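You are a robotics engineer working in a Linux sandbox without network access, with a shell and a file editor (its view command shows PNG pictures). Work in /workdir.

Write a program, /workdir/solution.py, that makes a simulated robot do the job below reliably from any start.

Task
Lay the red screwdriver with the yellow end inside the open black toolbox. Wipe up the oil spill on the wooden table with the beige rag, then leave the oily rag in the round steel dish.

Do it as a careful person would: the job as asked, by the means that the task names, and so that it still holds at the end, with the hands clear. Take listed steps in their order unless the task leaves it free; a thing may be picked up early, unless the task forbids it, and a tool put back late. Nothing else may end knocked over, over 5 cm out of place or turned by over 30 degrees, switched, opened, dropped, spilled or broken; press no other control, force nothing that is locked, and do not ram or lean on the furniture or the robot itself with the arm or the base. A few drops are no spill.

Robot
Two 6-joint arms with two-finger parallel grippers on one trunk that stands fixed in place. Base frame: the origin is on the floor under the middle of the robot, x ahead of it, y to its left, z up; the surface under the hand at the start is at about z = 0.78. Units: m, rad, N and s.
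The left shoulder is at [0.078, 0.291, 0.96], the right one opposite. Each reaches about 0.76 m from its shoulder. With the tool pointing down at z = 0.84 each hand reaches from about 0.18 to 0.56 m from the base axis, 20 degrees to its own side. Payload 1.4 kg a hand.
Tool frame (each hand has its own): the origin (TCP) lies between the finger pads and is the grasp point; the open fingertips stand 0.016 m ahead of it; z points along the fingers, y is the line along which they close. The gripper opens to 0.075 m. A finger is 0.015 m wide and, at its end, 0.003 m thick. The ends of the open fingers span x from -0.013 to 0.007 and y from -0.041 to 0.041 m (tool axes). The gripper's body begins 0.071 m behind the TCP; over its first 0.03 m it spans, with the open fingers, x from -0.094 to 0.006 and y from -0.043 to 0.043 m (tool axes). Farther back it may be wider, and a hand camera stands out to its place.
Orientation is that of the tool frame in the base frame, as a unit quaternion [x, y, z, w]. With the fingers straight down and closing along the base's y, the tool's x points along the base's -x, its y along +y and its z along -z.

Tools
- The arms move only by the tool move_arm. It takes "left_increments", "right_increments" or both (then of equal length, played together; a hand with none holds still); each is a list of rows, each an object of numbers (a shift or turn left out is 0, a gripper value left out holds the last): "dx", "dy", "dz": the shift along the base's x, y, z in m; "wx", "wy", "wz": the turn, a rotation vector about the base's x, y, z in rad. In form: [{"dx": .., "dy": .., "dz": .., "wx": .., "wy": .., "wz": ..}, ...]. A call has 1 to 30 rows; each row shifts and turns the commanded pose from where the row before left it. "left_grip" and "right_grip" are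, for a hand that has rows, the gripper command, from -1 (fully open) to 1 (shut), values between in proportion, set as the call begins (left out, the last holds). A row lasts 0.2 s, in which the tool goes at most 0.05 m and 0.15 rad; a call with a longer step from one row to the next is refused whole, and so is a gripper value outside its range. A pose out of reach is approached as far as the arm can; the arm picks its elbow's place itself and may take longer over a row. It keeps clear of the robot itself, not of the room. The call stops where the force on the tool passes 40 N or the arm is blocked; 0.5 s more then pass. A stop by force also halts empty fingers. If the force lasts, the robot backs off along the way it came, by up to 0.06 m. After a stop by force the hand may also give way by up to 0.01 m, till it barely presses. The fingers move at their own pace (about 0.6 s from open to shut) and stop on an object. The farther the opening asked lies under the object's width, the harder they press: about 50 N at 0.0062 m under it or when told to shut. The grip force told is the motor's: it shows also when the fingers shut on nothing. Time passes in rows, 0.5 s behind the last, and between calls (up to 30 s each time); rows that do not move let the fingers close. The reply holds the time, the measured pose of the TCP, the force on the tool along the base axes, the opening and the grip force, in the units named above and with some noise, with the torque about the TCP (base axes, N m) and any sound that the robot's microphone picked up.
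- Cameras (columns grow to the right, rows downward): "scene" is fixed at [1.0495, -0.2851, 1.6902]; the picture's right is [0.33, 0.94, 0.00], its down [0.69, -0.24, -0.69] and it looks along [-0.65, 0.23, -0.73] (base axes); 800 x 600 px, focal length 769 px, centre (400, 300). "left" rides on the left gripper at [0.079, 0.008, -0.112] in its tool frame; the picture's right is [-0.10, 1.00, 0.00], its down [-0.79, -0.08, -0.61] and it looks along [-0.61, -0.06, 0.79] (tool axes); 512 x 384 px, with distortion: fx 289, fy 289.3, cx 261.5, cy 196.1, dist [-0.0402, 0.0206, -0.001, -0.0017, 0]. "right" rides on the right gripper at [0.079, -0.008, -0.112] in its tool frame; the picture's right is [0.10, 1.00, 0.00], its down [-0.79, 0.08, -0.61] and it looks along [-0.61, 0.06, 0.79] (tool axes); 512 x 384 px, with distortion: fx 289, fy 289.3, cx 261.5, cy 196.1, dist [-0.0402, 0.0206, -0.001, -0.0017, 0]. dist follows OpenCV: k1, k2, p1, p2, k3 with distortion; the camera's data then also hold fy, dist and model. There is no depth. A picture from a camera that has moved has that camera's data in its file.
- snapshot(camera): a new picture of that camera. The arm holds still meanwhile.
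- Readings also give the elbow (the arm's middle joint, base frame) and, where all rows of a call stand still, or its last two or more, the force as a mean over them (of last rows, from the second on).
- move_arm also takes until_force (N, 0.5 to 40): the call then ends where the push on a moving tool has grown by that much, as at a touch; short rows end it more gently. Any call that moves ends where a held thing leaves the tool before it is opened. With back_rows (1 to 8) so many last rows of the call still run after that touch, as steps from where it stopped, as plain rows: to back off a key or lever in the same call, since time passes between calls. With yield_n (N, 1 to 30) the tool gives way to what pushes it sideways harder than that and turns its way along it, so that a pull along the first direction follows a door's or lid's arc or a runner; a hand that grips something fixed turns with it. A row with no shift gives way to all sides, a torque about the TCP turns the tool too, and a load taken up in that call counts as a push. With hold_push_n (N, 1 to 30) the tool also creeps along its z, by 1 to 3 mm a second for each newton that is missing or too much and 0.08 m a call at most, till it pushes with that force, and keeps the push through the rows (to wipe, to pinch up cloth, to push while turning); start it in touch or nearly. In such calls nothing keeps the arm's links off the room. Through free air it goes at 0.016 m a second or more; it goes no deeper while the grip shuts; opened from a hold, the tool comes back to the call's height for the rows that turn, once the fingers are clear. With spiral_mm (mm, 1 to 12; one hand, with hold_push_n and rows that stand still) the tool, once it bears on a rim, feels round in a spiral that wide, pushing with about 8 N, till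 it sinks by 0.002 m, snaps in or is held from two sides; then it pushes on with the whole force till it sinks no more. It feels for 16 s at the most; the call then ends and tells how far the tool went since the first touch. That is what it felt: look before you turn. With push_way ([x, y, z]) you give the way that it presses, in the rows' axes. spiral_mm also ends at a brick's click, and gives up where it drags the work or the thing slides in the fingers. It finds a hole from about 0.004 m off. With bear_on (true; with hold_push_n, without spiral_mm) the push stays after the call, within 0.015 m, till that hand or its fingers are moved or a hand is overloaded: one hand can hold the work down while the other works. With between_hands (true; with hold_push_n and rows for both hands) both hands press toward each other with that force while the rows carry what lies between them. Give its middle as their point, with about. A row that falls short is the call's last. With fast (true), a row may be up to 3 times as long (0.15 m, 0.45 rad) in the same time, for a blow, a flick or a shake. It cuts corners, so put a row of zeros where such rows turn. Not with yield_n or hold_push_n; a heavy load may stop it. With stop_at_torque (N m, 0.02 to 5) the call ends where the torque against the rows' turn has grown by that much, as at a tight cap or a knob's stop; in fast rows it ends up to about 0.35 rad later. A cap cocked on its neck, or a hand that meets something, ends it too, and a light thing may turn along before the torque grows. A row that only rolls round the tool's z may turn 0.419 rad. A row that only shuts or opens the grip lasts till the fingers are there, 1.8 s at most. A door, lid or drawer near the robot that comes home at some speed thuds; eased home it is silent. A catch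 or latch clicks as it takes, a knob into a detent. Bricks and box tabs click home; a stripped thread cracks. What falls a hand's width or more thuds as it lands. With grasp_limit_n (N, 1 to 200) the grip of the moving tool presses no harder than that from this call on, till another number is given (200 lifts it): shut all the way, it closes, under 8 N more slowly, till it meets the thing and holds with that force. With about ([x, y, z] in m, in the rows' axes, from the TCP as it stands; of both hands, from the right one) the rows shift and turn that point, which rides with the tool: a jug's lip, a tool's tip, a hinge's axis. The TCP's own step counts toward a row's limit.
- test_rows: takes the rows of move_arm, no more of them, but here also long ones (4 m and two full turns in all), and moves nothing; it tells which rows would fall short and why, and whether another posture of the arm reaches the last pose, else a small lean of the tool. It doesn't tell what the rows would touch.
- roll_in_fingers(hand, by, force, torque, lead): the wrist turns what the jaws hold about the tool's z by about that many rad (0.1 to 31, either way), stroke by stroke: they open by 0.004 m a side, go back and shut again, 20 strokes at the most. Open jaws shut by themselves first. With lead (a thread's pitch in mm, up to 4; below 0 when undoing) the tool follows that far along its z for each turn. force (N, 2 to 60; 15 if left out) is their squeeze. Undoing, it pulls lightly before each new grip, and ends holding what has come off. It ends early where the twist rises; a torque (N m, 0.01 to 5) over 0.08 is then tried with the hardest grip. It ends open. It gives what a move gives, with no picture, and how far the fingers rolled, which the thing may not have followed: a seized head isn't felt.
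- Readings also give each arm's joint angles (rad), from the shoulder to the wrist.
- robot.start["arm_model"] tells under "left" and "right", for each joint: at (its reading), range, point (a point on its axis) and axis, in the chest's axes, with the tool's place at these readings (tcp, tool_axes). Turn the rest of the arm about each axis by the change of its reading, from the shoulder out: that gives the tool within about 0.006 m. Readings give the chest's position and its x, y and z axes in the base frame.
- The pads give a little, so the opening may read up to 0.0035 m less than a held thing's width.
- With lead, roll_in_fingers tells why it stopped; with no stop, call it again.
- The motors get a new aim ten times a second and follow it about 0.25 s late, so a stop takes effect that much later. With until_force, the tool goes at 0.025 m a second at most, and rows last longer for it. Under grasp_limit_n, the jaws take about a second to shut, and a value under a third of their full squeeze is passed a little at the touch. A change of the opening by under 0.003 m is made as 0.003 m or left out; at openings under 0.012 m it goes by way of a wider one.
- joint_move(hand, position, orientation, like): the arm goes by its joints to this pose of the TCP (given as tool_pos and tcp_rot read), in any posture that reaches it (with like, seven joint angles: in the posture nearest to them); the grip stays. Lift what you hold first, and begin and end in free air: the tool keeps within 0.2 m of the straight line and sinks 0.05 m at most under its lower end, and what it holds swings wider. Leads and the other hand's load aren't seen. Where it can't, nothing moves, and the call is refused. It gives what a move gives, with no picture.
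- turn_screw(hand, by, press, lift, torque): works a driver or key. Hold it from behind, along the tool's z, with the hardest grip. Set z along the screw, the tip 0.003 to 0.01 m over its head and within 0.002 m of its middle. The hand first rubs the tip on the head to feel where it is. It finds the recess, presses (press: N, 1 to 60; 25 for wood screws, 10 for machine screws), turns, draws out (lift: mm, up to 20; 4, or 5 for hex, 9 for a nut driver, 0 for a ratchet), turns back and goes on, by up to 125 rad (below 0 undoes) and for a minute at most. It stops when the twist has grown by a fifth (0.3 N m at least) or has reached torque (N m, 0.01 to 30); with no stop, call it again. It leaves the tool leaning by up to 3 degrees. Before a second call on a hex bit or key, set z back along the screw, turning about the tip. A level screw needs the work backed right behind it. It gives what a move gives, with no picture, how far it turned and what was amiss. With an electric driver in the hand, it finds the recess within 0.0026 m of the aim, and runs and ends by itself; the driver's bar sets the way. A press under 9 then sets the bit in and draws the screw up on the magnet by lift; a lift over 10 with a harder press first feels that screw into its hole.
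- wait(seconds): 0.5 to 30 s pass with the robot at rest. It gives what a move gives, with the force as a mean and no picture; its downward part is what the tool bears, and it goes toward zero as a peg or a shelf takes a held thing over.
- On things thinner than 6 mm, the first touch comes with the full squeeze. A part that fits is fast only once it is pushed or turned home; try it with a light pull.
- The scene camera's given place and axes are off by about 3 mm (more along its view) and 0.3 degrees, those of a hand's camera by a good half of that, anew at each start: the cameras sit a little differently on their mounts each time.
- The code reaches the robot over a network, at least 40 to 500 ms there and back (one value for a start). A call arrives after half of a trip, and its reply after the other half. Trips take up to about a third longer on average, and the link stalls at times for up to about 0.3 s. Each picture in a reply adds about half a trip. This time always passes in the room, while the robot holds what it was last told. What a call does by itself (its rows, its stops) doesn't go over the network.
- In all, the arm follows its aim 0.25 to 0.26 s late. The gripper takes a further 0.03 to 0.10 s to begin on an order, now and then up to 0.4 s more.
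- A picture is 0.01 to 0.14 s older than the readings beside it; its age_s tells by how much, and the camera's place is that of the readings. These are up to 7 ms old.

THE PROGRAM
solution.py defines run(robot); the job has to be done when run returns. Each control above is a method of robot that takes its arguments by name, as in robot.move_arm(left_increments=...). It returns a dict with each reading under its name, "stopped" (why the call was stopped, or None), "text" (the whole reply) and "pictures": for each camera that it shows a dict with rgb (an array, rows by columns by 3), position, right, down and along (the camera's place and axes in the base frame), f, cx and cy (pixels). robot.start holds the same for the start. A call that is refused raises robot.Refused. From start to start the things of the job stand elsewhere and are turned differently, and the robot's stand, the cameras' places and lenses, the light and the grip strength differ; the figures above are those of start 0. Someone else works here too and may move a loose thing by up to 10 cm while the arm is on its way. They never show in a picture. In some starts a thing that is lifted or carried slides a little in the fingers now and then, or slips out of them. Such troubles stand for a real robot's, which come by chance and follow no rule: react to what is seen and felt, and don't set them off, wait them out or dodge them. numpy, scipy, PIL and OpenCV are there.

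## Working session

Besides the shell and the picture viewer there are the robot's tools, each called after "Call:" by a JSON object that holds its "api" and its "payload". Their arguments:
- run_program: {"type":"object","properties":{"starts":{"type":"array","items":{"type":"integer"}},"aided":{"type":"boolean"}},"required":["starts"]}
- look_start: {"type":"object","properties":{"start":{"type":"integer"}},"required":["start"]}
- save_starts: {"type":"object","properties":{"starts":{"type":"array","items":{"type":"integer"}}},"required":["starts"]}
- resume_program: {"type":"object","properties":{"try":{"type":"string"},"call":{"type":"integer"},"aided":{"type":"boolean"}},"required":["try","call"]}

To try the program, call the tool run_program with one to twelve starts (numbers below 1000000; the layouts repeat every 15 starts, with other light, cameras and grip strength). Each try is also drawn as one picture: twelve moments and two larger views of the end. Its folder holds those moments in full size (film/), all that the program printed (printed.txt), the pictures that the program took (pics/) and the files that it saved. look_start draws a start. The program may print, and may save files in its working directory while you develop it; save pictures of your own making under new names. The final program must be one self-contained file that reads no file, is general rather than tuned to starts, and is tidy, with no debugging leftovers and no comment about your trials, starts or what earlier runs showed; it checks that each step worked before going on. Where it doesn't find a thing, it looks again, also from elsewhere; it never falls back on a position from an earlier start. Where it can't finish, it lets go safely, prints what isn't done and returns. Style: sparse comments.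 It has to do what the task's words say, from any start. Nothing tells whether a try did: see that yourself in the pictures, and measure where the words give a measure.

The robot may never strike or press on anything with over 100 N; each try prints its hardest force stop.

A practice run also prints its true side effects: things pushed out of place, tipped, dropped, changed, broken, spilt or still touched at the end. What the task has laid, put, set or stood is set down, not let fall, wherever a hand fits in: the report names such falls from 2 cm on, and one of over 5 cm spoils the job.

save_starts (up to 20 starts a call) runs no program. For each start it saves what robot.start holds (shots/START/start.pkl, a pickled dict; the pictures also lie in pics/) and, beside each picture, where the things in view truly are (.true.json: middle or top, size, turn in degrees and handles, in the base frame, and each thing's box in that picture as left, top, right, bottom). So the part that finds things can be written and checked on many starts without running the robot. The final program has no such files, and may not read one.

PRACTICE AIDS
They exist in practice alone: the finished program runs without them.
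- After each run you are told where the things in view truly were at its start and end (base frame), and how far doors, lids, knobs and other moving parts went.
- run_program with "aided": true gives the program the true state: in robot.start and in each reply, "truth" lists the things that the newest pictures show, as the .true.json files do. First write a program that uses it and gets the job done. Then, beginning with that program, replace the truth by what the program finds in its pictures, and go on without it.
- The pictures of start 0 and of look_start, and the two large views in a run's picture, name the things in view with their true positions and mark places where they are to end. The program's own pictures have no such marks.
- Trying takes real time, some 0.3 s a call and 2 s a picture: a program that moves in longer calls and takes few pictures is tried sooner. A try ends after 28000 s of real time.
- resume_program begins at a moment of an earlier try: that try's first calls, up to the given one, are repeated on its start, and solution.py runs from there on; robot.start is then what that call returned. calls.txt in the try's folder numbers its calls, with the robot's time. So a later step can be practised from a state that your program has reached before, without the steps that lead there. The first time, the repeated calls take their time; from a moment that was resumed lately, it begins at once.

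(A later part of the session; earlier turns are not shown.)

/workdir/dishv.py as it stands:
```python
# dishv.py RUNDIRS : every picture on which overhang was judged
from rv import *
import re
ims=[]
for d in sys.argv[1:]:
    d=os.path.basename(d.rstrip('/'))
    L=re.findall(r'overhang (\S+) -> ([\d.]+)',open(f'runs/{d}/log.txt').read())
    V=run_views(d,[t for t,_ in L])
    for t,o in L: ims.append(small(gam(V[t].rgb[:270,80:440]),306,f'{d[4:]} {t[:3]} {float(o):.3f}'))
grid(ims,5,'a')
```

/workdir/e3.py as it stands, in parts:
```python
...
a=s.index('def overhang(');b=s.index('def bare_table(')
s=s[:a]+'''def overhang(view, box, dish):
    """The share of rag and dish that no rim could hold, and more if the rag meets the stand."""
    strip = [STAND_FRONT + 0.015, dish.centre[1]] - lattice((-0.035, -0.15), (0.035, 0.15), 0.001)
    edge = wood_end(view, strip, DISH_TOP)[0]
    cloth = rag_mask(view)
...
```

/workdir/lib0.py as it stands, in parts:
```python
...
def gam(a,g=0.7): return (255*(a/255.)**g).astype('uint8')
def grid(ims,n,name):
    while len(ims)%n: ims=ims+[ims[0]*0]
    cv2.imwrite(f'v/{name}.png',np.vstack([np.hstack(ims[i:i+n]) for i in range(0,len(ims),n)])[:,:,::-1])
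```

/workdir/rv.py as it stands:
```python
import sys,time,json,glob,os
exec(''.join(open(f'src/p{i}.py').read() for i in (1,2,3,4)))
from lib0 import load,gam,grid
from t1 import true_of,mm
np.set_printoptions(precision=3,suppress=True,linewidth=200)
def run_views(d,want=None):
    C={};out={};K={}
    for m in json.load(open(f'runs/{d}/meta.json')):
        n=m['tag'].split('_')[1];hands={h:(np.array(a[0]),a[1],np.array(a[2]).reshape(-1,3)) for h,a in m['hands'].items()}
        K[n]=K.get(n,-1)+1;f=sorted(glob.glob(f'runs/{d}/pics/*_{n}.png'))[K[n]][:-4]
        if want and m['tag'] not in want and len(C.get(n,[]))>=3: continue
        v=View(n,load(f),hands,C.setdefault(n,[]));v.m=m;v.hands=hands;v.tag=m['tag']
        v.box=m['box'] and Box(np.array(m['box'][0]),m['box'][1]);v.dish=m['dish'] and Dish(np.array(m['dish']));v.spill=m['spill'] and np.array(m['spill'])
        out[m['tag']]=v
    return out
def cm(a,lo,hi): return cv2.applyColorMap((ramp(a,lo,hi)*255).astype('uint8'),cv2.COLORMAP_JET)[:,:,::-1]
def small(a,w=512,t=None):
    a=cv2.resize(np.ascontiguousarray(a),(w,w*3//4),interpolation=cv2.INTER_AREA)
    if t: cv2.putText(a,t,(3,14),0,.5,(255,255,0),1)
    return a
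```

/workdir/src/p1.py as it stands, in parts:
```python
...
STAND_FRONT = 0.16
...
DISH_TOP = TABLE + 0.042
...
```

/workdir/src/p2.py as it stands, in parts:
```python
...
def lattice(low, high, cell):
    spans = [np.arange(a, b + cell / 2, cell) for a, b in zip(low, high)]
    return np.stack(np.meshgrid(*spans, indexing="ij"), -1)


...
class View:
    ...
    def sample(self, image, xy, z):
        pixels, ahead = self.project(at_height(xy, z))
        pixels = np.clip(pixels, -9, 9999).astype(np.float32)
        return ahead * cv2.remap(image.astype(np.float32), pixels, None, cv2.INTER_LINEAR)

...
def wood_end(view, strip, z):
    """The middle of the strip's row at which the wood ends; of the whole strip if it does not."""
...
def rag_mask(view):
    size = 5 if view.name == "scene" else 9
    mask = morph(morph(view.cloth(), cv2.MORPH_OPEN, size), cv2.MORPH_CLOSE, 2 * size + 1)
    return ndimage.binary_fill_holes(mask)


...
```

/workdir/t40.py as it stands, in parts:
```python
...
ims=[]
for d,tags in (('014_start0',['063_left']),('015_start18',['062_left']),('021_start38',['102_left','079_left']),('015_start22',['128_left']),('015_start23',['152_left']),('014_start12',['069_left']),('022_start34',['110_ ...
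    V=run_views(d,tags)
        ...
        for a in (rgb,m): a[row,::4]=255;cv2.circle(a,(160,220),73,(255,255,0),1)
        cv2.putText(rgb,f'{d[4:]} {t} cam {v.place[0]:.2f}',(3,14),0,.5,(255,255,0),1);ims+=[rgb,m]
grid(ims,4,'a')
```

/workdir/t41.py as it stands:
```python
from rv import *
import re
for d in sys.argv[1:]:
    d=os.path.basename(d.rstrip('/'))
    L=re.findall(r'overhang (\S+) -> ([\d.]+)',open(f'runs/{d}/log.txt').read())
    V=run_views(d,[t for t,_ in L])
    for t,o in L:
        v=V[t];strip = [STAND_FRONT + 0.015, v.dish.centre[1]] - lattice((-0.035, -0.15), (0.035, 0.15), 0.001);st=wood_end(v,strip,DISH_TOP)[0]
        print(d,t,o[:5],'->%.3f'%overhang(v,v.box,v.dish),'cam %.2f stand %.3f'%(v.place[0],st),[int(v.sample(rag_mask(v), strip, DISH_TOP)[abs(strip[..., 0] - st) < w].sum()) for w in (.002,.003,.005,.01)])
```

Call:
{"api": "run_program", "payload": {"starts": [52,57,67,53,47,48,49,54], "aided": true}}

```text
start 52: the program ran to its end; ended at 121 s after 69 calls; force stops 0; side effects: none; picture: runs/023_start52/film.png
truly, at the start (base frame, m): insulated flat screwdriver middle [0.22, -0.158, 0.792], turned 146.0 degrees; toolbox top [0.48, -0.29, 0.784], turned -180.0 degrees; rag middle [0.571, 0.293, 0.793], its own corners [[0.547, 0.232, 0.781], [0.448, 0.335, 0.794], [0.546, 0.315, 0.805], [0.705, 0.224, 0.781]], 27% lying open; parts dish top [0.234, 0.189, 0.794], turned 118.0 degrees; steel parts dish middle [0.234, 0.189, 0.801], turned 118.0 degrees; chair-end toolbox latch middle [0.33, -0.495, 0.873], turned to 165.0 degrees (shut 0.0, open 165.0); large adjustable wrench middle [0.468, -0.33, 0.794], turned -94.0 degrees; toolbox middle [0.476, -0.29, 0.855], turned -180.0 degrees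; front-end toolbox latch middle [0.33, -0.085, 0.873], turned to 165.0 degrees (shut 0.0, open 165.0); large adjustable wrench jaw middle [0.429, -0.474, 0.796], slid to 0.032 (shut 0.0, open 0.044); large adjustable wrench worm middle [0.451, -0.446, 0.796], turned to 1858.1 degrees (shut 0.0, open 2555.0); small adjustable wrench middle [0.402, -0.1, 0.79], turned 90.0 degrees; medium adjustable wrench middle [0.551, -0.345, 0.792], turned -93.0 degrees; large ratchet middle [0.44, -0.084, 0.798], turned -90.0 degrees; medium adjustable wrench jaw middle [0.526, -0.462, 0.794], slid to 0.0208 (shut 0.0, open 0.035); short extension bar middle [0.48, -0.065, 0.792], turned -90.0 degrees
truly, at the end (base frame, m): insulated flat screwdriver middle [0.406, -0.302, 0.796], turned 96.0 degrees; toolbox top [0.48, -0.29, 0.784], turned -180.0 degrees; rag middle [0.239, 0.185, 0.815], its own corners [[0.237, 0.162, 0.795], [0.222, 0.23, 0.795], [0.252, 0.215, 0.838], [0.228, 0.166, 0.795]], 11% lying open; parts dish top [0.234, 0.189, 0.794], turned 118.0 degrees; chair-end toolbox latch middle [0.33, -0.495, 0.873], turned to 165.0 degrees (shut 0.0, open 165.0); steel parts dish middle [0.234, 0.189, 0.801], turned 118.0 degrees; front-end toolbox latch middle [0.33, -0.085, 0.873], turned to 165.0 degrees (shut 0.0, open 165.0); toolbox middle [0.476, -0.29, 0.855], turned -180.0 degrees; large adjustable wrench middle [0.468, -0.33, 0.794], turned -94.0 degrees; large adjustable wrench worm middle [0.451, -0.446, 0.796], turned to 1858.1 degrees (shut 0.0, open 2555.0); large adjustable wrench jaw middle [0.429, -0.474, 0.796], slid to 0.032 (shut 0.0, open 0.044); small adjustable wrench middle [0.402, -0.1, 0.79], turned 90.0 degrees; large ratchet middle [0.44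, -0.084, 0.798], turned -90.0 degrees; medium adjustable wrench middle [0.551, -0.345, 0.792], turned -93.0 degrees; medium adjustable wrench worm middle [0.538, -0.438, 0.793], turned to 1509.7 degrees (shut 0.0, open 2555.0); medium adjustable wrench jaw middle [0.526, -0.462, 0.794], slid to 0.0208 (shut 0.0, open 0.035)
truly, parts that move: chair-end toolbox latch turns from 0 (shut) to 165 (open) degrees: 165 at the start, 165 to 165 on the way, 165 at the end; front-end toolbox latch turns from 0 (shut) to 165 (open) degrees: 165 at the start, 165 to 165 on the way, 165 at the end; large adjustable wrench jaw slides from 0 (shut) to 44 (open) mm: 32 at the start, 32 to 32 on the way, 32 at the end; large adjustable wrench worm turns from 0 (shut) to 2555 (open) degrees: 1858.1 at the start, 1858.1 to 1858.1 on the way, 1858.1 at the end; medium adjustable wrench jaw slides from 0 (shut) to 35 (open) mm: 20.8 at the start, 20.8 to 20.8 on the way, 20.8 at the end; medium adjustable wrench worm turns from 0 (shut) to 2555 (open) degrees: 1509.7 at the start, 1509.7 to 1509.7 on the way, 1509.7 at the end; small adjustable wrench jaw slides from 0 (shut) to 23 (open) mm: 10.7 at the start, 10.7 to 10.7 on the way, 10.7 at the end; toolbox lid turns from 0 (shut) to 112 (open) degrees: 112 at the start, 112 to 112 on the way, 112 at the end
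calls 69 cpu 12

start 57: the program ran to its end; ended at 223 s after 115 calls; force stops 0; side effects: none; picture: runs/023_start57/film.png
truly, at the start (base frame, m): insulated flat screwdriver middle [0.184, 0.014, 0.792], turned -107.0 degrees; toolbox top [0.48, -0.29, 0.784], turned -180.0 degrees; rag middle [0.571, 0.293, 0.793], its own corners [[0.547, 0.232, 0.781], [0.448, 0.335, 0.794], [0.546, 0.315, 0.805], [0.705, 0.224, 0.781]], 27% lying open; parts dish top [0.234, 0.235, 0.794], turned -115.0 degrees; steel parts dish middle [0.234, 0.235, 0.801], turned -115.0 degrees; chair-end toolbox latch middle [0.33, -0.495, 0.873], turned to 165.0 degrees (shut 0.0, open 165.0); toolbox middle [0.476, -0.29, 0.855], turned -180.0 degrees; large adjustable wrench middle [0.468, -0.33, 0.794], turned -94.0 degrees; front-end toolbox latch middle [0.33, -0.085, 0.873], turned to 165.0 degrees (shut 0.0, open 165.0); large adjustable wrench jaw middle [0.429, -0.474, 0.796], slid to 0.032 (shut 0.0, open 0.044); large adjustable wrench worm middle [0.451, -0.446, 0.796], turned to 1858.1 degrees (shut 0.0, open 2555.0); large ratchet lever middle [0.453, -0.169, 0.803], turned to 25.0 degrees (shut -25.0, open 25.0); small adjustable wrench middle [0.402, -0.1, 0.79], turned 90.0 degrees; medium adjustable wrench middle [0.551, -0.345, 0.792], turned -93.0 degrees; large ratchet middle [0.44, -0.084, 0.798], turned -90.0 degrees; medium adjustable wrench jaw middle [0.526, -0.462, 0.794], slid to 0.0208 (shut 0.0, open 0.035)
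truly, at the end (base frame, m): insulated flat screwdriver middle [0.414, -0.301, 0.796], turned -92.0 degrees; toolbox top [0.48, -0.29, 0.784], turned -180.0 degrees; rag middle [0.272, 0.246, 0.82], its own corners [[0.256, 0.22, 0.795], [0.206, 0.195, 0.808], [0.235, 0.241, 0.831], [0.325, 0.284, 0.784]], 13% lying open; parts dish top [0.234, 0.235, 0.794], turned -115.0 degrees; steel parts dish middle [0.234, 0.235, 0.801], turned -115.0 degrees; chair-end toolbox latch middle [0.33, -0.495, 0.873], turned to 165.0 degrees (shut 0.0, open 165.0); front-end toolbox latch middle [0.33, -0.085, 0.873], turned to 165.0 degrees (shut 0.0, open 165.0); toolbox middle [0.476, -0.29, 0.855], turned -180.0 degrees; large adjustable wrench middle [0.468, -0.33, 0.794], turned -94.0 degrees; large ratchet lever middle [0.453, -0.169, 0.803], turned to 25.0 degrees (shut -25.0, open 25.0); large adjustable wrench worm middle [0.451, -0.446, 0.796], turned to 1858.1 degrees (shut 0.0, open 2555.0); large adjustable wrench jaw middle [0.429, -0.474, 0.796], slid to 0.032 (shut 0.0, open 0.044); small adjustable wrench middle [0.402, -0.1, 0.79], turned 90.0 degrees; large ratchet middle [0.44, -0.084, 0.798], turned -90.0 degrees; medium adjustable wrench middle [0.551, -0.345, 0.792], turned -93.0 degrees; medium adjustable wrench worm middle [0.538, -0.438, 0.793], turned to 1509.7 degrees (shut 0.0, open 2555.0)
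truly, parts that move: chair-end toolbox latch turns from 0 (shut) to 165 (open) degrees: 165 at the start, 165 to 165 on the way, 165 at the end; front-end toolbox latch turns from 0 (shut) to 165 (open) degrees: 165 at the start, 165 to 165 on the way, 165 at the end; large adjustable wrench jaw slides from 0 (shut) to 44 (open) mm: 32 at the start, 32 to 32 on the way, 32 at the end; large adjustable wrench worm turns from 0 (shut) to 2555 (open) degrees: 1858.1 at the start, 1858.1 to 1858.1 on the way, 1858.1 at the end; large ratchet lever turns from -25 (shut) to 25 (open) degrees: 25 at the start, 25 to 25 on the way, 25 at the end; medium adjustable wrench jaw slides from 0 (shut) to 35 (open) mm: 20.8 at the start, 20.8 to 20.8 on the way, 20.8 at the end; medium adjustable wrench worm turns from 0 (shut) to 2555 (open) degrees: 1509.7 at the start, 1509.7 to 1509.7 on the way, 1509.7 at the end; small adjustable wrench worm turns from 0 (shut) to 2555 (open) degrees: 1161.3 at the start, 1161.3 to 1161.3 on the way, 1161.3 at the end
calls 115 cpu 16

start 67: the program ran to its end; ended at 276 s after 141 calls; force stops 0; side effects: none; picture: runs/023_start67/film.png
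truly, at the start (base frame, m): insulated flat screwdriver middle [0.22, -0.158, 0.792], turned 146.0 degrees; toolbox top [0.48, -0.29, 0.784], turned -180.0 degrees; rag middle [0.571, 0.293, 0.793], its own corners [[0.547, 0.232, 0.781], [0.448, 0.335, 0.794], [0.546, 0.315, 0.805], [0.705, 0.224, 0.781]], 27% lying open; parts dish top [0.234, 0.189, 0.794], turned 118.0 degrees; steel parts dish middle [0.234, 0.189, 0.801], turned 118.0 degrees; chair-end toolbox latch middle [0.33, -0.495, 0.873], turned to 165.0 degrees (shut 0.0, open 165.0); large adjustable wrench middle [0.468, -0.33, 0.794], turned -94.0 degrees; toolbox middle [0.476, -0.29, 0.855], turned -180.0 degrees; front-end toolbox latch middle [0.33, -0.085, 0.873], turned to 165.0 degrees (shut 0.0, open 165.0); large adjustable wrench jaw middle [0.429, -0.474, 0.796], slid to 0.032 (shut 0.0, open 0.044); large adjustable wrench worm middle [0.451, -0.446, 0.796], turned to 1858.1 degrees (shut 0.0, open 2555.0); small adjustable wrench middle [0.402, -0.1, 0.79], turned 90.0 degrees; medium adjustable wrench middle [0.551, -0.345, 0.792], turned -93.0 degrees; large ratchet middle [0.44, -0.084, 0.798], turned -90.0 degrees; medium adjustable wrench jaw middle [0.526, -0.462, 0.794], slid to 0.0208 (shut 0.0, open 0.035); medium adjustable wrench worm middle [0.538, -0.438, 0.793], turned to 1509.7 degrees (shut 0.0, open 2555.0)
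truly, at the end (base frame, m): insulated flat screwdriver middle [0.418, -0.28, 0.796], turned 98.0 degrees; toolbox top [0.48, -0.29, 0.784], turned -180.0 degrees; rag middle [0.267, 0.199, 0.824], its own corners [[0.286, 0.186, 0.812], [0.217, 0.23, 0.795], [0.199, 0.198, 0.795], [0.332, 0.151, 0.798]], 10% lying open; chair-end toolbox latch middle [0.33, -0.495, 0.873], turned to 165.0 degrees (shut 0.0, open 165.0); steel parts dish middle [0.234, 0.189, 0.801], turned 118.0 degrees; front-end toolbox latch middle [0.33, -0.085, 0.873], turned to 165.0 degrees (shut 0.0, open 165.0); toolbox middle [0.476, -0.29, 0.855], turned -180.0 degrees; large adjustable wrench middle [0.468, -0.33, 0.794], turned -94.0 degrees; large adjustable wrench worm middle [0.451, -0.446, 0.796], turned to 1858.1 degrees (shut 0.0, open 2555.0); large adjustable wrench jaw middle [0.429, -0.474, 0.796], slid to 0.032 (shut 0.0, open 0.044); small adjustable wrench middle [0.402, -0.1, 0.79], turned 90.0 degrees; medium adjustable wrench middle [0.551, -0.345, 0.792], turned -93.0 degrees; large ratchet middle [0.44, -0.084, 0.798], turned -90.0 degrees; medium adjustable wrench worm middle [0.538, -0.438, 0.793], turned to 1509.7 degrees (shut 0.0, open 2555.0); medium adjustable wrench jaw middle [0.526, -0.462, 0.794], slid to 0.0208 (shut 0.0, open 0.035); short extension bar middle [0.48, -0.065, 0.792], turned -90.0 degrees
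truly, parts that move: chair-end toolbox latch turns from 0 (shut) to 165 (open) degrees: 165 at the start, 165 to 165 on the way, 165 at the end; front-end toolbox latch turns from 0 (shut) to 165 (open) degrees: 165 at the start, 165 to 165 on the way, 165 at the end; large adjustable wrench jaw slides from 0 (shut) to 44 (open) mm: 32 at the start, 32 to 32 on the way, 32 at the end; large adjustable wrench worm turns from 0 (shut) to 2555 (open) degrees: 1858.1 at the start, 1858.1 to 1858.1 on the way, 1858.1 at the end; medium adjustable wrench jaw slides from 0 (shut) to 35 (open) mm: 20.8 at the start, 20.8 to 20.8 on the way, 20.8 at the end; medium adjustable wrench worm turns from 0 (shut) to 2555 (open) degrees: 1509.7 at the start, 1509.7 to 1509.7 on the way, 1509.7 at the end; toolbox lid turns from 0 (shut) to 112 (open) degrees: 112 at the start, 112 to 112 on the way, 112 at the end; carrying handle turns from 0 (shut) to 90 (open) degrees: 0 at the start, 0 to 0 on the way, 0 at the end
calls 141 cpu 17

start 53: the program ran to its end; ended at 126 s after 67 calls; force stops 0; side effects: none; picture: runs/023_start53/film.png
truly, at the start (base frame, m): insulated flat screwdriver middle [0.29, -0.219, 0.792], turned -82.0 degrees; toolbox top [0.53, -0.39, 0.784], turned -180.0 degrees; rag middle [0.621, 0.194, 0.793], its own corners [[0.597, 0.132, 0.781], [0.498, 0.235, 0.794], [0.596, 0.215, 0.805], [0.755, 0.125, 0.781]], 27% lying open; parts dish top [0.263, 0.077, 0.794], turned 92.0 degrees; front-end toolbox latch middle [0.38, -0.185, 0.873], turned to 165.0 degrees (shut 0.0, open 165.0); steel parts dish middle [0.263, 0.077, 0.801], turned 92.0 degrees; small adjustable wrench middle [0.452, -0.199, 0.79], turned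 90.0 degrees; large ratchet middle [0.49, -0.184, 0.798], turned -90.0 degrees; short extension bar middle [0.53, -0.165, 0.792], turned -90.0 degrees; teal flat screwdriver middle [0.556, -0.214, 0.792], turned -97.0 degrees; brown cross-head screwdriver middle [0.59, -0.215, 0.796], turned -90.0 degrees; toolbox middle [0.526, -0.39, 0.855], turned -180.0 degrees; small ratchet middle [0.624, -0.193, 0.795], turned -90.0 degrees
truly, at the end (base frame, m): insulated flat screwdriver middle [0.465, -0.39, 0.796], turned -85.0 degrees; toolbox top [0.53, -0.39, 0.784], turned -180.0 degrees; rag middle [0.273, 0.065, 0.815], its own corners [[0.282, 0.052, 0.795], [0.245, 0.156, 0.823], [0.269, 0.098, 0.836], [0.252, -0.031, 0.781]], 13% lying open; parts dish top [0.263, 0.077, 0.794], turned 92.0 degrees; front-end toolbox latch middle [0.38, -0.185, 0.873], turned to 165.0 degrees (shut 0.0, open 165.0); small adjustable wrench middle [0.452, -0.199, 0.79], turned 90.0 degrees; toolbox middle [0.526, -0.39, 0.855], turned -180.0 degrees; large ratchet middle [0.49, -0.184, 0.798], turned -90.0 degrees; steel parts dish middle [0.263, 0.077, 0.801], turned 92.0 degrees; large adjustable wrench middle [0.519, -0.429, 0.794], turned -94.0 degrees; short extension bar middle [0.53, -0.165, 0.792], turned -90.0 degrees; teal flat screwdriver middle [0.556, -0.214, 0.792], turned -97.0 degrees; large adjustable wrench worm middle [0.501, -0.546, 0.796], turned to 1858.1 degrees (shut 0.0, open 2555.0); large adjustable wrench jaw middle [0.48, -0.574, 0.796], slid to 0.032 (shut 0.0, open 0.044); brown cross-head screwdriver middle [0.59, -0.215, 0.796], turned -90.0 degrees; medium adjustable wrench middle [0.601, -0.444, 0.792], turned -93.0 degrees
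truly, parts that move: front-end toolbox latch turns from 0 (shut) to 165 (open) degrees: 165 at the start, 165 to 165 on the way, 165 at the end; large adjustable wrench worm turns from 0 (shut) to 2555 (open) degrees: 1858.1 at the start, 1858.1 to 1858.1 on the way, 1858.1 at the end; large adjustable wrench jaw slides from 0 (shut) to 44 (open) mm: 32 at the start, 32 to 32 on the way, 32 at the end; medium adjustable wrench worm turns from 0 (shut) to 2555 (open) degrees: 1509.7 at the start, 1509.7 to 1509.7 on the way, 1509.7 at the end; medium adjustable wrench jaw slides from 0 (shut) to 35 (open) mm: 20.8 at the start, 20.8 to 20.8 on the way, 20.8 at the end; toolbox lid turns from 0 (shut) to 112 (open) degrees: 112 at the start, 112 to 112 on the way, 112 at the end; large ratchet lever turns from -25 (shut) to 25 (open) degrees: 25 at the start, 25 to 25 on the way, 25 at the end; small adjustable wrench worm turns from 0 (shut) to 2555 (open) degrees: 1161.3 at the start, 1161.3 to 1161.3 on the way, 1161.3 at the end
calls 67 cpu 12

start 47: the program ran to its end; ended at 127 s after 67 calls; force stops 0; side effects: none; picture: runs/023_start47/film.png
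truly, at the start (base frame, m): insulated flat screwdriver middle [0.27, -0.011, 0.792], turned -4.0 degrees; rag middle [0.621, 0.243, 0.793], its own corners [[0.597, 0.182, 0.781], [0.498, 0.285, 0.794], [0.596, 0.265, 0.805], [0.755, 0.174, 0.781]], 27% lying open; parts dish top [0.326, 0.124, 0.794], turned 22.0 degrees; front-end toolbox latch middle [0.38, -0.135, 0.873], turned to 165.0 degrees (shut 0.0, open 165.0); steel parts dish middle [0.326, 0.124, 0.801], turned 22.0 degrees; small adjustable wrench worm middle [0.457, -0.087, 0.79], turned to 1161.3 degrees (shut 0.0, open 2555.0); small adjustable wrench jaw middle [0.461, -0.07, 0.791], slid to 0.0107 (shut 0.0, open 0.023); small adjustable wrench middle [0.452, -0.15, 0.79], turned 90.0 degrees; large ratchet middle [0.49, -0.134, 0.798], turned -90.0 degrees; short extension bar middle [0.53, -0.115, 0.792], turned -90.0 degrees; large ratchet lever middle [0.503, -0.219, 0.803], turned to 25.0 degrees (shut -25.0, open 25.0); teal flat screwdriver middle [0.555, -0.164, 0.792], turned -97.0 degrees; brown cross-head screwdriver middle [0.59, -0.165, 0.796], turned -90.0 degrees; toolbox middle [0.526, -0.34, 0.855], turned -180.0 degrees; small ratchet middle [0.624, -0.143, 0.795], turned -90.0 degrees
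truly, at the end (base frame, m): insulated flat screwdriver middle [0.469, -0.369, 0.796], turned -88.0 degrees; rag middle [0.326, 0.118, 0.815], its own corners [[0.315, 0.128, 0.795], [0.265, 0.212, 0.831], [0.333, 0.131, 0.826], [0.289, 0.124, 0.798]], 11% lying open; parts dish top [0.326, 0.124, 0.794], turned 22.0 degrees; chair-end toolbox latch middle [0.38, -0.545, 0.873], turned to 165.0 degrees (shut 0.0, open 165.0); steel parts dish middle [0.326, 0.124, 0.801], turned 22.0 degrees; toolbox middle [0.526, -0.34, 0.855], turned -180.0 degrees; large ratchet lever middle [0.503, -0.219, 0.803], turned to 25.0 degrees (shut -25.0, open 25.0); small adjustable wrench middle [0.452, -0.15, 0.79], turned 90.0 degrees; large adjustable wrench middle [0.518, -0.38, 0.794], turned -94.0 degrees; large ratchet middle [0.49, -0.134, 0.798], turned -90.0 degrees; small adjustable wrench worm middle [0.457, -0.087, 0.79], turned to 1161.3 degrees (shut 0.0, open 2555.0); small adjustable wrench jaw middle [0.461, -0.07, 0.791], slid to 0.0107 (shut 0.0, open 0.023); large adjustable wrench worm middle [0.501, -0.496, 0.796], turned to 1858.1 degrees (shut 0.0, open 2555.0); large adjustable wrench jaw middle [0.479, -0.524, 0.796], slid to 0.032 (shut 0.0, open 0.044); short extension bar middle [0.53, -0.115, 0.792], turned -90.0 degrees; medium adjustable wrench middle [0.601, -0.395, 0.792], turned -93.0 degrees
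truly, parts that move: front-end toolbox latch turns from 0 (shut) to 165 (open) degrees: 165 at the start, 165 to 165 on the way, 165 at the end; small adjustable wrench worm turns from 0 (shut) to 2555 (open) degrees: 1161.3 at the start, 1161.3 to 1161.3 on the way, 1161.3 at the end; small adjustable wrench jaw slides from 0 (shut) to 23 (open) mm: 10.7 at the start, 10.7 to 10.7 on the way, 10.7 at the end; large ratchet lever turns from -25 (shut) to 25 (open) degrees: 25 at the start, 25 to 25 on the way, 25 at the end; large adjustable wrench worm turns from 0 (shut) to 2555 (open) degrees: 1858.1 at the start, 1858.1 to 1858.1 on the way, 1858.1 at the end; large adjustable wrench jaw slides from 0 (shut) to 44 (open) mm: 32 at the start, 32 to 32 on the way, 32 at the end; medium adjustable wrench jaw slides from 0 (shut) to 35 (open) mm: 20.8 at the start, 20.8 to 20.8 on the way, 20.8 at the end; medium adjustable wrench worm turns from 0 (shut) to 2555 (open) degrees: 1509.7 at the start, 1509.7 to 1509.7 on the way, 1509.7 at the end
calls 67 cpu 12

start 48: the program ran to its end; ended at 124 s after 69 calls; force stops 0; side effects: none; picture: runs/023_start48/film.png
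truly, at the start (base frame, m): insulated flat screwdriver middle [0.304, -0.152, 0.792], turned -102.0 degrees; toolbox top [0.53, -0.29, 0.784], turned -180.0 degrees; rag middle [0.621, 0.293, 0.793], its own corners [[0.597, 0.232, 0.781], [0.498, 0.335, 0.794], [0.596, 0.315, 0.805], [0.755, 0.224, 0.781]], 27% lying open; parts dish top [0.282, 0.18, 0.794], turned 66.0 degrees; front-end toolbox latch middle [0.38, -0.085, 0.873], turned to 165.0 degrees (shut 0.0, open 165.0); steel parts dish middle [0.282, 0.18, 0.801], turned 66.0 degrees; small adjustable wrench middle [0.452, -0.1, 0.79], turned 90.0 degrees; large ratchet middle [0.49, -0.084, 0.798], turned -90.0 degrees; short extension bar middle [0.53, -0.065, 0.792], turned -90.0 degrees; teal flat screwdriver middle [0.555, -0.114, 0.792], turned -97.0 degrees; toolbox middle [0.526, -0.29, 0.855], turned -180.0 degrees; brown cross-head screwdriver middle [0.59, -0.115, 0.796], turned -90.0 degrees; small ratchet middle [0.624, -0.093, 0.795], turned -90.0 degrees; large adjustable wrench middle [0.518, -0.33, 0.794], turned -94.0 degrees
truly, at the end (base frame, m): insulated flat screwdriver middle [0.468, -0.334, 0.796], turned -91.0 degrees; toolbox top [0.53, -0.29, 0.784], turned -180.0 degrees; rag middle [0.282, 0.175, 0.814], its own corners [[0.279, 0.176, 0.796], [0.244, 0.214, 0.795], [0.286, 0.195, 0.828], [0.249, 0.156, 0.797]], 11% lying open; parts dish top [0.282, 0.18, 0.794], turned 66.0 degrees; steel parts dish middle [0.282, 0.18, 0.801], turned 66.0 degrees; chair-end toolbox latch middle [0.38, -0.495, 0.873], turned to 165.0 degrees (shut 0.0, open 165.0); front-end toolbox latch middle [0.38, -0.085, 0.873], turned to 165.0 degrees (shut 0.0, open 165.0); toolbox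 middle [0.526, -0.29, 0.855], turned -180.0 degrees; large adjustable wrench middle [0.518, -0.33, 0.794], turned -94.0 degrees; large adjustable wrench jaw middle [0.479, -0.474, 0.796], slid to 0.032 (shut 0.0, open 0.044); large adjustable wrench worm middle [0.501, -0.446, 0.796], turned to 1858.1 degrees (shut 0.0, open 2555.0); small adjustable wrench middle [0.452, -0.1, 0.79], turned 90.0 degrees; large ratchet middle [0.49, -0.084, 0.798], turned -90.0 degrees; medium adjustable wrench middle [0.601, -0.345, 0.792], turned -93.0 degrees; medium adjustable wrench jaw middle [0.576, -0.462, 0.794], slid to 0.0208 (shut 0.0, open 0.035); medium adjustable wrench worm middle [0.588, -0.438, 0.793], turned to 1509.7 degrees (shut 0.0, open 2555.0)
truly, parts that move: front-end toolbox latch turns from 0 (shut) to 165 (open) degrees: 165 at the start, 165 to 165 on the way, 165 at the end; large adjustable wrench jaw slides from 0 (shut) to 44 (open) mm: 32 at the start, 32 to 32 on the way, 32 at the end; large adjustable wrench worm turns from 0 (shut) to 2555 (open) degrees: 1858.1 at the start, 1858.1 to 1858.1 on the way, 1858.1 at the end; medium adjustable wrench jaw slides from 0 (shut) to 35 (open) mm: 20.8 at the start, 20.8 to 20.8 on the way, 20.8 at the end; medium adjustable wrench worm turns from 0 (shut) to 2555 (open) degrees: 1509.7 at the start, 1509.7 to 1509.7 on the way, 1509.7 at the end; chair-end toolbox latch turns from 0 (shut) to 165 (open) degrees: 165 at the start, 165 to 165 on the way, 165 at the end; toolbox lid turns from 0 (shut) to 112 (open) degrees: 112 at the start, 112 to 112 on the way, 112 at the end; large ratchet lever turns from -25 (shut) to 25 (open) degrees: 25 at the start, 25 to 25 on the way, 25 at the end
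calls 69 cpu 12

start 49: the program ran to its end; ended at 129 s after 72 calls; force stops 0; side effects: none; picture: runs/023_start49/film.png
truly, at the start (base frame, m): insulated flat screwdriver middle [0.334, -0.306, 0.792], turned 102.0 degrees; toolbox top [0.53, -0.34, 0.784], turned -180.0 degrees; rag middle [0.621, 0.244, 0.793], its own corners [[0.597, 0.182, 0.781], [0.498, 0.285, 0.794], [0.596, 0.265, 0.805], [0.755, 0.175, 0.781]], 27% lying open; parts dish top [0.341, 0.198, 0.794], turned -14.0 degrees; front-end toolbox latch middle [0.38, -0.135, 0.873], turned to 165.0 degrees (shut 0.0, open 165.0); steel parts dish middle [0.341, 0.198, 0.801], turned -14.0 degrees; small adjustable wrench middle [0.452, -0.149, 0.79], turned 90.0 degrees; small adjustable wrench worm middle [0.457, -0.087, 0.79], turned to 1161.3 degrees (shut 0.0, open 2555.0); small adjustable wrench jaw middle [0.461, -0.069, 0.791], slid to 0.0107 (shut 0.0, open 0.023); large ratchet middle [0.49, -0.134, 0.798], turned -90.0 degrees; large ratchet lever middle [0.503, -0.219, 0.803], turned to 25.0 degrees (shut -25.0, open 25.0); short extension bar middle [0.53, -0.115, 0.792], turned -90.0 degrees; teal flat screwdriver middle [0.555, -0.164, 0.792], turned -97.0 degrees; toolbox middle [0.526, -0.34, 0.855], turned -180.0 degrees; brown cross-head screwdriver middle [0.59, -0.165, 0.796], turned -90.0 degrees; small ratchet middle [0.624, -0.143, 0.795], turned -90.0 degrees
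truly, at the end (base frame, m): insulated flat screwdriver middle [0.47, -0.361, 0.796], turned 93.0 degrees; toolbox top [0.53, -0.34, 0.784], turned -180.0 degrees; rag middle [0.347, 0.193, 0.813], its own corners [[0.329, 0.164, 0.795], [0.313, 0.23, 0.796], [0.336, 0.228, 0.801], [0.351, 0.155, 0.795]], 12% lying open; parts dish top [0.341, 0.198, 0.794], turned -14.0 degrees; front-end toolbox latch middle [0.38, -0.135, 0.873], turned to 165.0 degrees (shut 0.0, open 165.0); steel parts dish middle [0.341, 0.198, 0.801], turned -14.0 degrees; toolbox middle [0.526, -0.34, 0.855], turned -180.0 degrees; large ratchet lever middle [0.503, -0.219, 0.803], turned to 25.0 degrees (shut -25.0, open 25.0); small adjustable wrench middle [0.452, -0.149, 0.79], turned 90.0 degrees; large adjustable wrench middle [0.519, -0.379, 0.794], turned -94.0 degrees; large ratchet middle [0.49, -0.134, 0.798], turned -90.0 degrees; small adjustable wrench worm middle [0.457, -0.087, 0.79], turned to 1161.3 degrees (shut 0.0, open 2555.0); small adjustable wrench jaw middle [0.461, -0.069, 0.791], slid to 0.0107 (shut 0.0, open 0.023); short extension bar middle [0.53, -0.115, 0.792], turned -90.0 degrees; medium adjustable wrench middle [0.601, -0.394, 0.792], turned -93.0 degrees; teal flat screwdriver middle [0.555, -0.164, 0.792], turned -97.0 degrees
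truly, parts that move: front-end toolbox latch turns from 0 (shut) to 165 (open) degrees: 165 at the start, 165 to 165 on the way, 165 at the end; small adjustable wrench worm turns from 0 (shut) to 2555 (open) degrees: 1161.3 at the start, 1161.3 to 1161.3 on the way, 1161.3 at the end; small adjustable wrench jaw slides from 0 (shut) to 23 (open) mm: 10.7 at the start, 10.7 to 10.7 on the way, 10.7 at the end; large ratchet lever turns from -25 (shut) to 25 (open) degrees: 25 at the start, 25 to 25 on the way, 25 at the end; medium adjustable wrench jaw slides from 0 (shut) to 35 (open) mm: 20.8 at the start, 20.8 to 20.8 on the way, 20.8 at the end; medium adjustable wrench worm turns from 0 (shut) to 2555 (open) degrees: 1509.7 at the start, 1509.7 to 1509.7 on the way, 1509.7 at the end; toolbox lid turns from 0 (shut) to 112 (open) degrees: 112 at the start, 112 to 112 on the way, 112 at the end; chair-end toolbox latch turns from 0 (shut) to 165 (open) degrees: 165 at the start, 165 to 165 on the way, 165 at the end
calls 72 cpu 12

start 54: the program ran to its end; ended at 128 s after 72 calls; force stops 0; side effects: none; picture: runs/023_start54/film.png
truly, at the start (base frame, m): insulated flat screwdriver middle [0.342, -0.194, 0.792], turned -142.0 degrees; toolbox top [0.58, -0.29, 0.784], turned -180.0 degrees; rag middle [0.671, 0.294, 0.793], its own corners [[0.647, 0.232, 0.781], [0.548, 0.335, 0.794], [0.646, 0.315, 0.805], [0.805, 0.225, 0.781]], 27% lying open; parts dish top [0.391, 0.253, 0.794], turned -107.0 degrees; front-end toolbox latch middle [0.43, -0.085, 0.873], turned to 165.0 degrees (shut 0.0, open 165.0); steel parts dish middle [0.391, 0.253, 0.801], turned -107.0 degrees; small adjustable wrench middle [0.502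, -0.099, 0.79], turned 90.0 degrees; large ratchet middle [0.54, -0.084, 0.798], turned -90.0 degrees; short extension bar middle [0.58, -0.065, 0.792], turned -90.0 degrees; teal flat screwdriver middle [0.605, -0.114, 0.792], turned -97.0 degrees; brown cross-head screwdriver middle [0.64, -0.115, 0.796], turned -90.0 degrees; toolbox middle [0.576, -0.29, 0.855], turned -180.0 degrees
truly, at the end (base frame, m): insulated flat screwdriver middle [0.514, -0.32, 0.796], turned -87.0 degrees; toolbox top [0.58, -0.29, 0.784], turned -180.0 degrees; rag middle [0.405, 0.256, 0.815], its own corners [[0.37, 0.235, 0.795], [0.345, 0.321, 0.816], [0.391, 0.236, 0.795], [0.478, 0.208, 0.781]], 13% lying open; parts dish top [0.391, 0.253, 0.794], turned -107.0 degrees; steel parts dish middle [0.391, 0.253, 0.801], turned -107.0 degrees; chair-end toolbox latch middle [0.43, -0.495, 0.873], turned to 165.0 degrees (shut 0.0, open 165.0); front-end toolbox latch middle [0.43, -0.085, 0.873], turned to 165.0 degrees (shut 0.0, open 165.0); toolbox middle [0.576, -0.29, 0.855], turned -180.0 degrees; large adjustable wrench middle [0.568, -0.329, 0.794], turned -94.0 degrees; large adjustable wrench jaw middle [0.53, -0.474, 0.796], slid to 0.032 (shut 0.0, open 0.044); large adjustable wrench worm middle [0.551, -0.446, 0.796], turned to 1858.1 degrees (shut 0.0, open 2555.0); small adjustable wrench middle [0.502, -0.099, 0.79], turned 90.0 degrees; large ratchet middle [0.54, -0.084, 0.798], turned -90.0 degrees; medium adjustable wrench middle [0.651, -0.344, 0.792], turned -93.0 degrees; short extension bar middle [0.58, -0.065, 0.792], turned -90.0 degrees; medium adjustable wrench jaw middle [0.626, -0.462, 0.794], slid to 0.0208 (shut 0.0, open 0.035)
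truly, parts that move: front-end toolbox latch turns from 0 (shut) to 165 (open) degrees: 165 at the start, 165 to 165 on the way, 165 at the end; large adjustable wrench jaw slides from 0 (shut) to 44 (open) mm: 32 at the start, 32 to 32 on the way, 32 at the end; large adjustable wrench worm turns from 0 (shut) to 2555 (open) degrees: 1858.1 at the start, 1858.1 to 1858.1 on the way, 1858.1 at the end; medium adjustable wrench jaw slides from 0 (shut) to 35 (open) mm: 20.8 at the start, 20.8 to 20.8 on the way, 20.8 at the end; medium adjustable wrench worm turns from 0 (shut) to 2555 (open) degrees: 1509.7 at the start, 1509.7 to 1509.7 on the way, 1509.7 at the end; chair-end toolbox latch turns from 0 (shut) to 165 (open) degrees: 165 at the start, 165 to 165 on the way, 165 at the end; toolbox lid turns from 0 (shut) to 112 (open) degrees: 112 at the start, 112 to 112 on the way, 112 at the end; large ratchet lever turns from -25 (shut) to 25 (open) degrees: 25 at the start, 25 to 25 on the way, 25 at the end
calls 72 cpu 12
```

```bash
cd /workdir; python3 dishv.py runs/023_* ; python3 t41.py runs/023_start{52,57,67}; for s in 57 67; do echo == $s; grep -E "overhang|truth rag" runs/023_start$s/log.txt | awk '/overhang/{print last; print} /truth rag/{last=$0}' | cut -c1-170; done; for d in runs/023*; do echo $d $(sed -n '/== wipe/,$p' $d/log.txt | grep -m2 "truth rag" | cut -c16-42) ; done
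```

```text
023_start52 068_left 0.003 ->0.003 cam 0.18 stand 0.171 [0, 0, 0, 26]
023_start57 068_left 0.186 ->0.187 cam 0.16 stand 0.166 [31, 49, 99, 304]
023_start57 091_left 0.230 ->0.230 cam 0.15 stand 0.166 [20, 38, 83, 261]
023_start57 114_left 0.078 ->0.079 cam 0.15 stand 0.166 [0, 0, 0, 8]
023_start67 071_left 0.094 ->0.097 cam 0.19 stand 0.172 [0, 0, 0, 4]
023_start67 094_left 0.100 ->0.098 cam 0.18 stand 0.171 [0, 0, 0, 0]
023_start67 117_left 0.129 ->0.131 cam 0.23 stand 0.177 [122, 181, 297, 566]
023_start67 140_left 0.089 ->0.090 cam 0.23 stand 0.175 [0, 0, 0, 0]
== 57
      truth rag [0.255, 0.226, 0.816] None None [[0.173, 0.216, 0.817], [0.322, 0.146, 0.791], [0.323, 0.237, 0.834], [0.18, 0.272, 0.814]]
      overhang 068_left -> 0.18647313156269302 (0.0s)
      truth rag [0.273, 0.238, 0.818] None None [[0.176, 0.262, 0.806], [0.229, 0.183, 0.795], [0.402, 0.248, 0.789], [0.395, 0.264, 0.791]]
      overhang 091_left -> 0.23001797483523068 (0.0s)
      truth rag [0.272, 0.246, 0.82] None None [[0.206, 0.241, 0.798], [0.204, 0.18, 0.802], [0.362, 0.283, 0.781], [0.325, 0.344, 0.785]]
      overhang 114_left -> 0.0789980732177264 (0.0s)
== 67
      truth rag [0.249, 0.185, 0.815] None None [[0.187, 0.239, 0.821], [0.246, 0.085, 0.826], [0.304, 0.089, 0.803], [0.245, 0.253, 0.81]]
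      overhang 071_left -> 0.09456118665018541 (0.0s)
      truth rag [0.266, 0.196, 0.818] None None [[0.189, 0.196, 0.815], [0.33, 0.12, 0.781], [0.379, 0.167, 0.794], [0.227, 0.27, 0.809]]
      overhang 094_left -> 0.10067114093959731 (0.0s)
      truth rag [0.249, 0.183, 0.824] None None [[0.181, 0.155, 0.803], [0.314, 0.138, 0.829], [0.323, 0.186, 0.847], [0.187, 0.233, 0.821]]
      overhang 117_left -> 0.12949245541838134 (0.0s)
      truth rag [0.267, 0.199, 0.824] None None [[0.179, 0.213, 0.81], [0.31, 0.132, 0.817], [0.348, 0.196, 0.782], [0.218, 0.254, 0.817]]
      overhang 140_left -> 0.08906633906633907 (0.0s)
runs/023_start47 [0.496, 0.163, 0.923] None [0.544, 0.322, 0.935] None
runs/023_start48 [0.494, 0.215, 0.91] None [0.532, 0.377, 0.922] None
runs/023_start49 [0.499, 0.166, 0.91] None [0.556, 0.335, 0.919] None
runs/023_start52 [0.451, 0.209, 0.919] None [0.49, 0.374, 0.925] None
runs/023_start53 [0.506, 0.115, 0.938] None [0.57, 0.272, 0.943] None
runs/023_start54 [0.547, 0.219, 0.91] None [0.547, 0.378, 0.92] None
runs/023_start57 [0.459, 0.21, 0.918] None [0.508, 0.37, 0.929] None
runs/023_start67 [0.453, 0.223, 0.915] None [0.495, 0.384, 0.924] None
```

View /workdir/v/a.png

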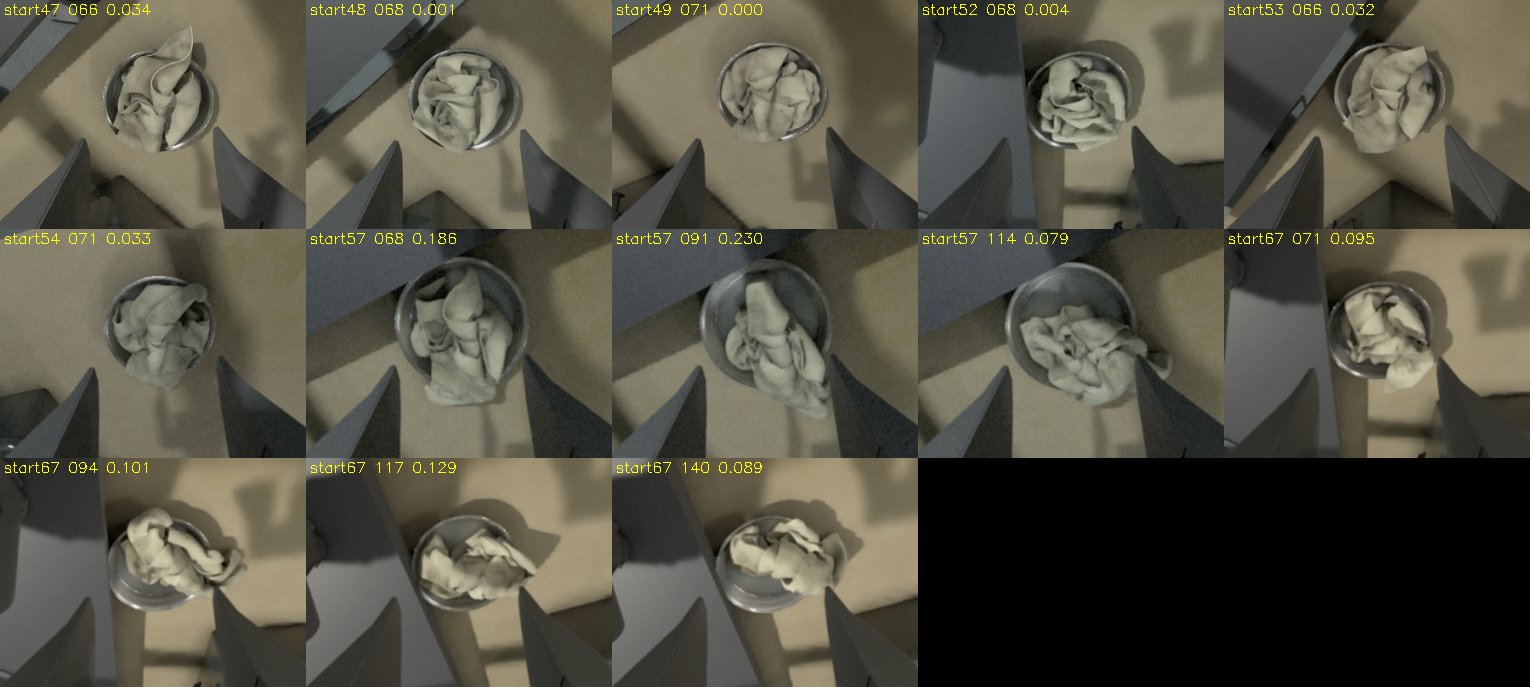

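```bash
cd /workdir; cat > t42.py <<'EOF'
from rv import *
import re
ims=[]
S=[('022_start37',[t for t in re.findall(r'find_rag (\d+_left)',open('runs/022_start37/log.txt').read())]),('023_start57',['068_left','091_left']),('015_start22',['128_left','105_left']),('015_start23',['152_left']),('023_start67',['117_left']),('022_start42',['086_left'])]
for d,tags in S:
    V=run_views(d,tags)
    for t in tags:
        v=V[t]
        if v.place[0]<.115: continue
        strip = [STAND_FRONT + 0.015, v.dish.centre[1]] - lattice((-0.035, -0.15), (0.035, 0.15), 0.001);e=wood_end(v,strip,DISH_TOP)[0]
        at=(abs(strip[..., 0] - min(e, STAND_FRONT + 0.013)) < 0.003)&(v.sample(rag_mask(v),strip,DISH_TOP)>.5)
        m=rag_mask(v)
        print(d,t,'cam %.2f'%v.place[0],at.sum(),[np.round(np.median(v.sample(a,strip,DISH_TOP)[at]),2) for a in (v.red,v.yellow,v.light)] if at.any() else '', [np.round(np.median(a[m]),2) for a in (v.red,v.yellow,v.light)])
        g=lattice((.14,v.dish.centre[1]-.09),(.25,v.dish.centre[1]+.09),.0005)
        rgb=np.stack([v.sample(gam(v.rgb)[...,i],g,DISH_TOP) for i in range(3)],-1).astype('uint8')
        cv2.putText(rgb,f'{d[4:]} {t}',(3,14),0,.5,(255,255,0),1);ims+=[rgb]
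grid(ims,4,'a')
EOF
python3 t42.py | sed 's/np.float[0-9]*//g'
```

```text
022_start37 043_left cam 0.37 0  [(-0.06), (-0.06), (-0.02)]
022_start37 071_left cam 0.13 0  [(-0.06), (-0.07), (-0.12)]
022_start37 073_left cam 0.17 0  [(-0.06), (-0.07), (0.03)]
022_start37 098_left cam 0.16 27 [(-0.09), (-0.13), (-0.84)] [(-0.06), (-0.07), (0.03)]
022_start37 121_left cam 0.15 20 [(-0.06), (-0.11), (-0.86)] [(-0.06), (-0.06), (-0.14)]
022_start37 123_left cam 0.15 41 [(-0.05), (-0.03), (-1.07)] [(-0.06), (-0.07), (0.02)]
022_start37 148_left cam 0.16 33 [(-0.07), (-0.07), (-0.8)] [(-0.06), (-0.07), (0.11)]
022_start37 171_left cam 0.18 145 [(-0.06), (-0.02), (-0.85)] [(-0.05), (-0.06), (0.02)]
022_start37 173_left cam 0.14 20 [(-0.07), (-0.11), (-0.68)] [(-0.05), (-0.07), (0.11)]
023_start57 068_left cam 0.16 50 [(-0.08), (-0.1), (-0.78)] [(-0.06), (-0.06), (-0.25)]
023_start57 091_left cam 0.15 37 [(-0.07), (-0.09), (-0.75)] [(-0.06), (-0.07), (-0.02)]
015_start22 128_left cam 0.16 43 [(-0.07), (-0.11), (-0.48)] [(-0.06), (-0.07), (0.01)]
015_start22 105_left cam 0.14 103 [(-0.06), (-0.04), (-1.11)] [(-0.06), (-0.06), (-0.06)]
015_start23 152_left cam 0.19 265 [(-0.07), (-0.1), (-0.4)] [(-0.07), (-0.08), (0.02)]
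023_start67 117_left cam 0.23 108 [(-0.06), (-0.03), (-1.19)] [(-0.06), (-0.06), (-0.32)]
022_start42 086_left cam 0.12 261 [(-0.06), (-0.05), (-0.91)] [(-0.06), (-0.06), (-0.12)]
```

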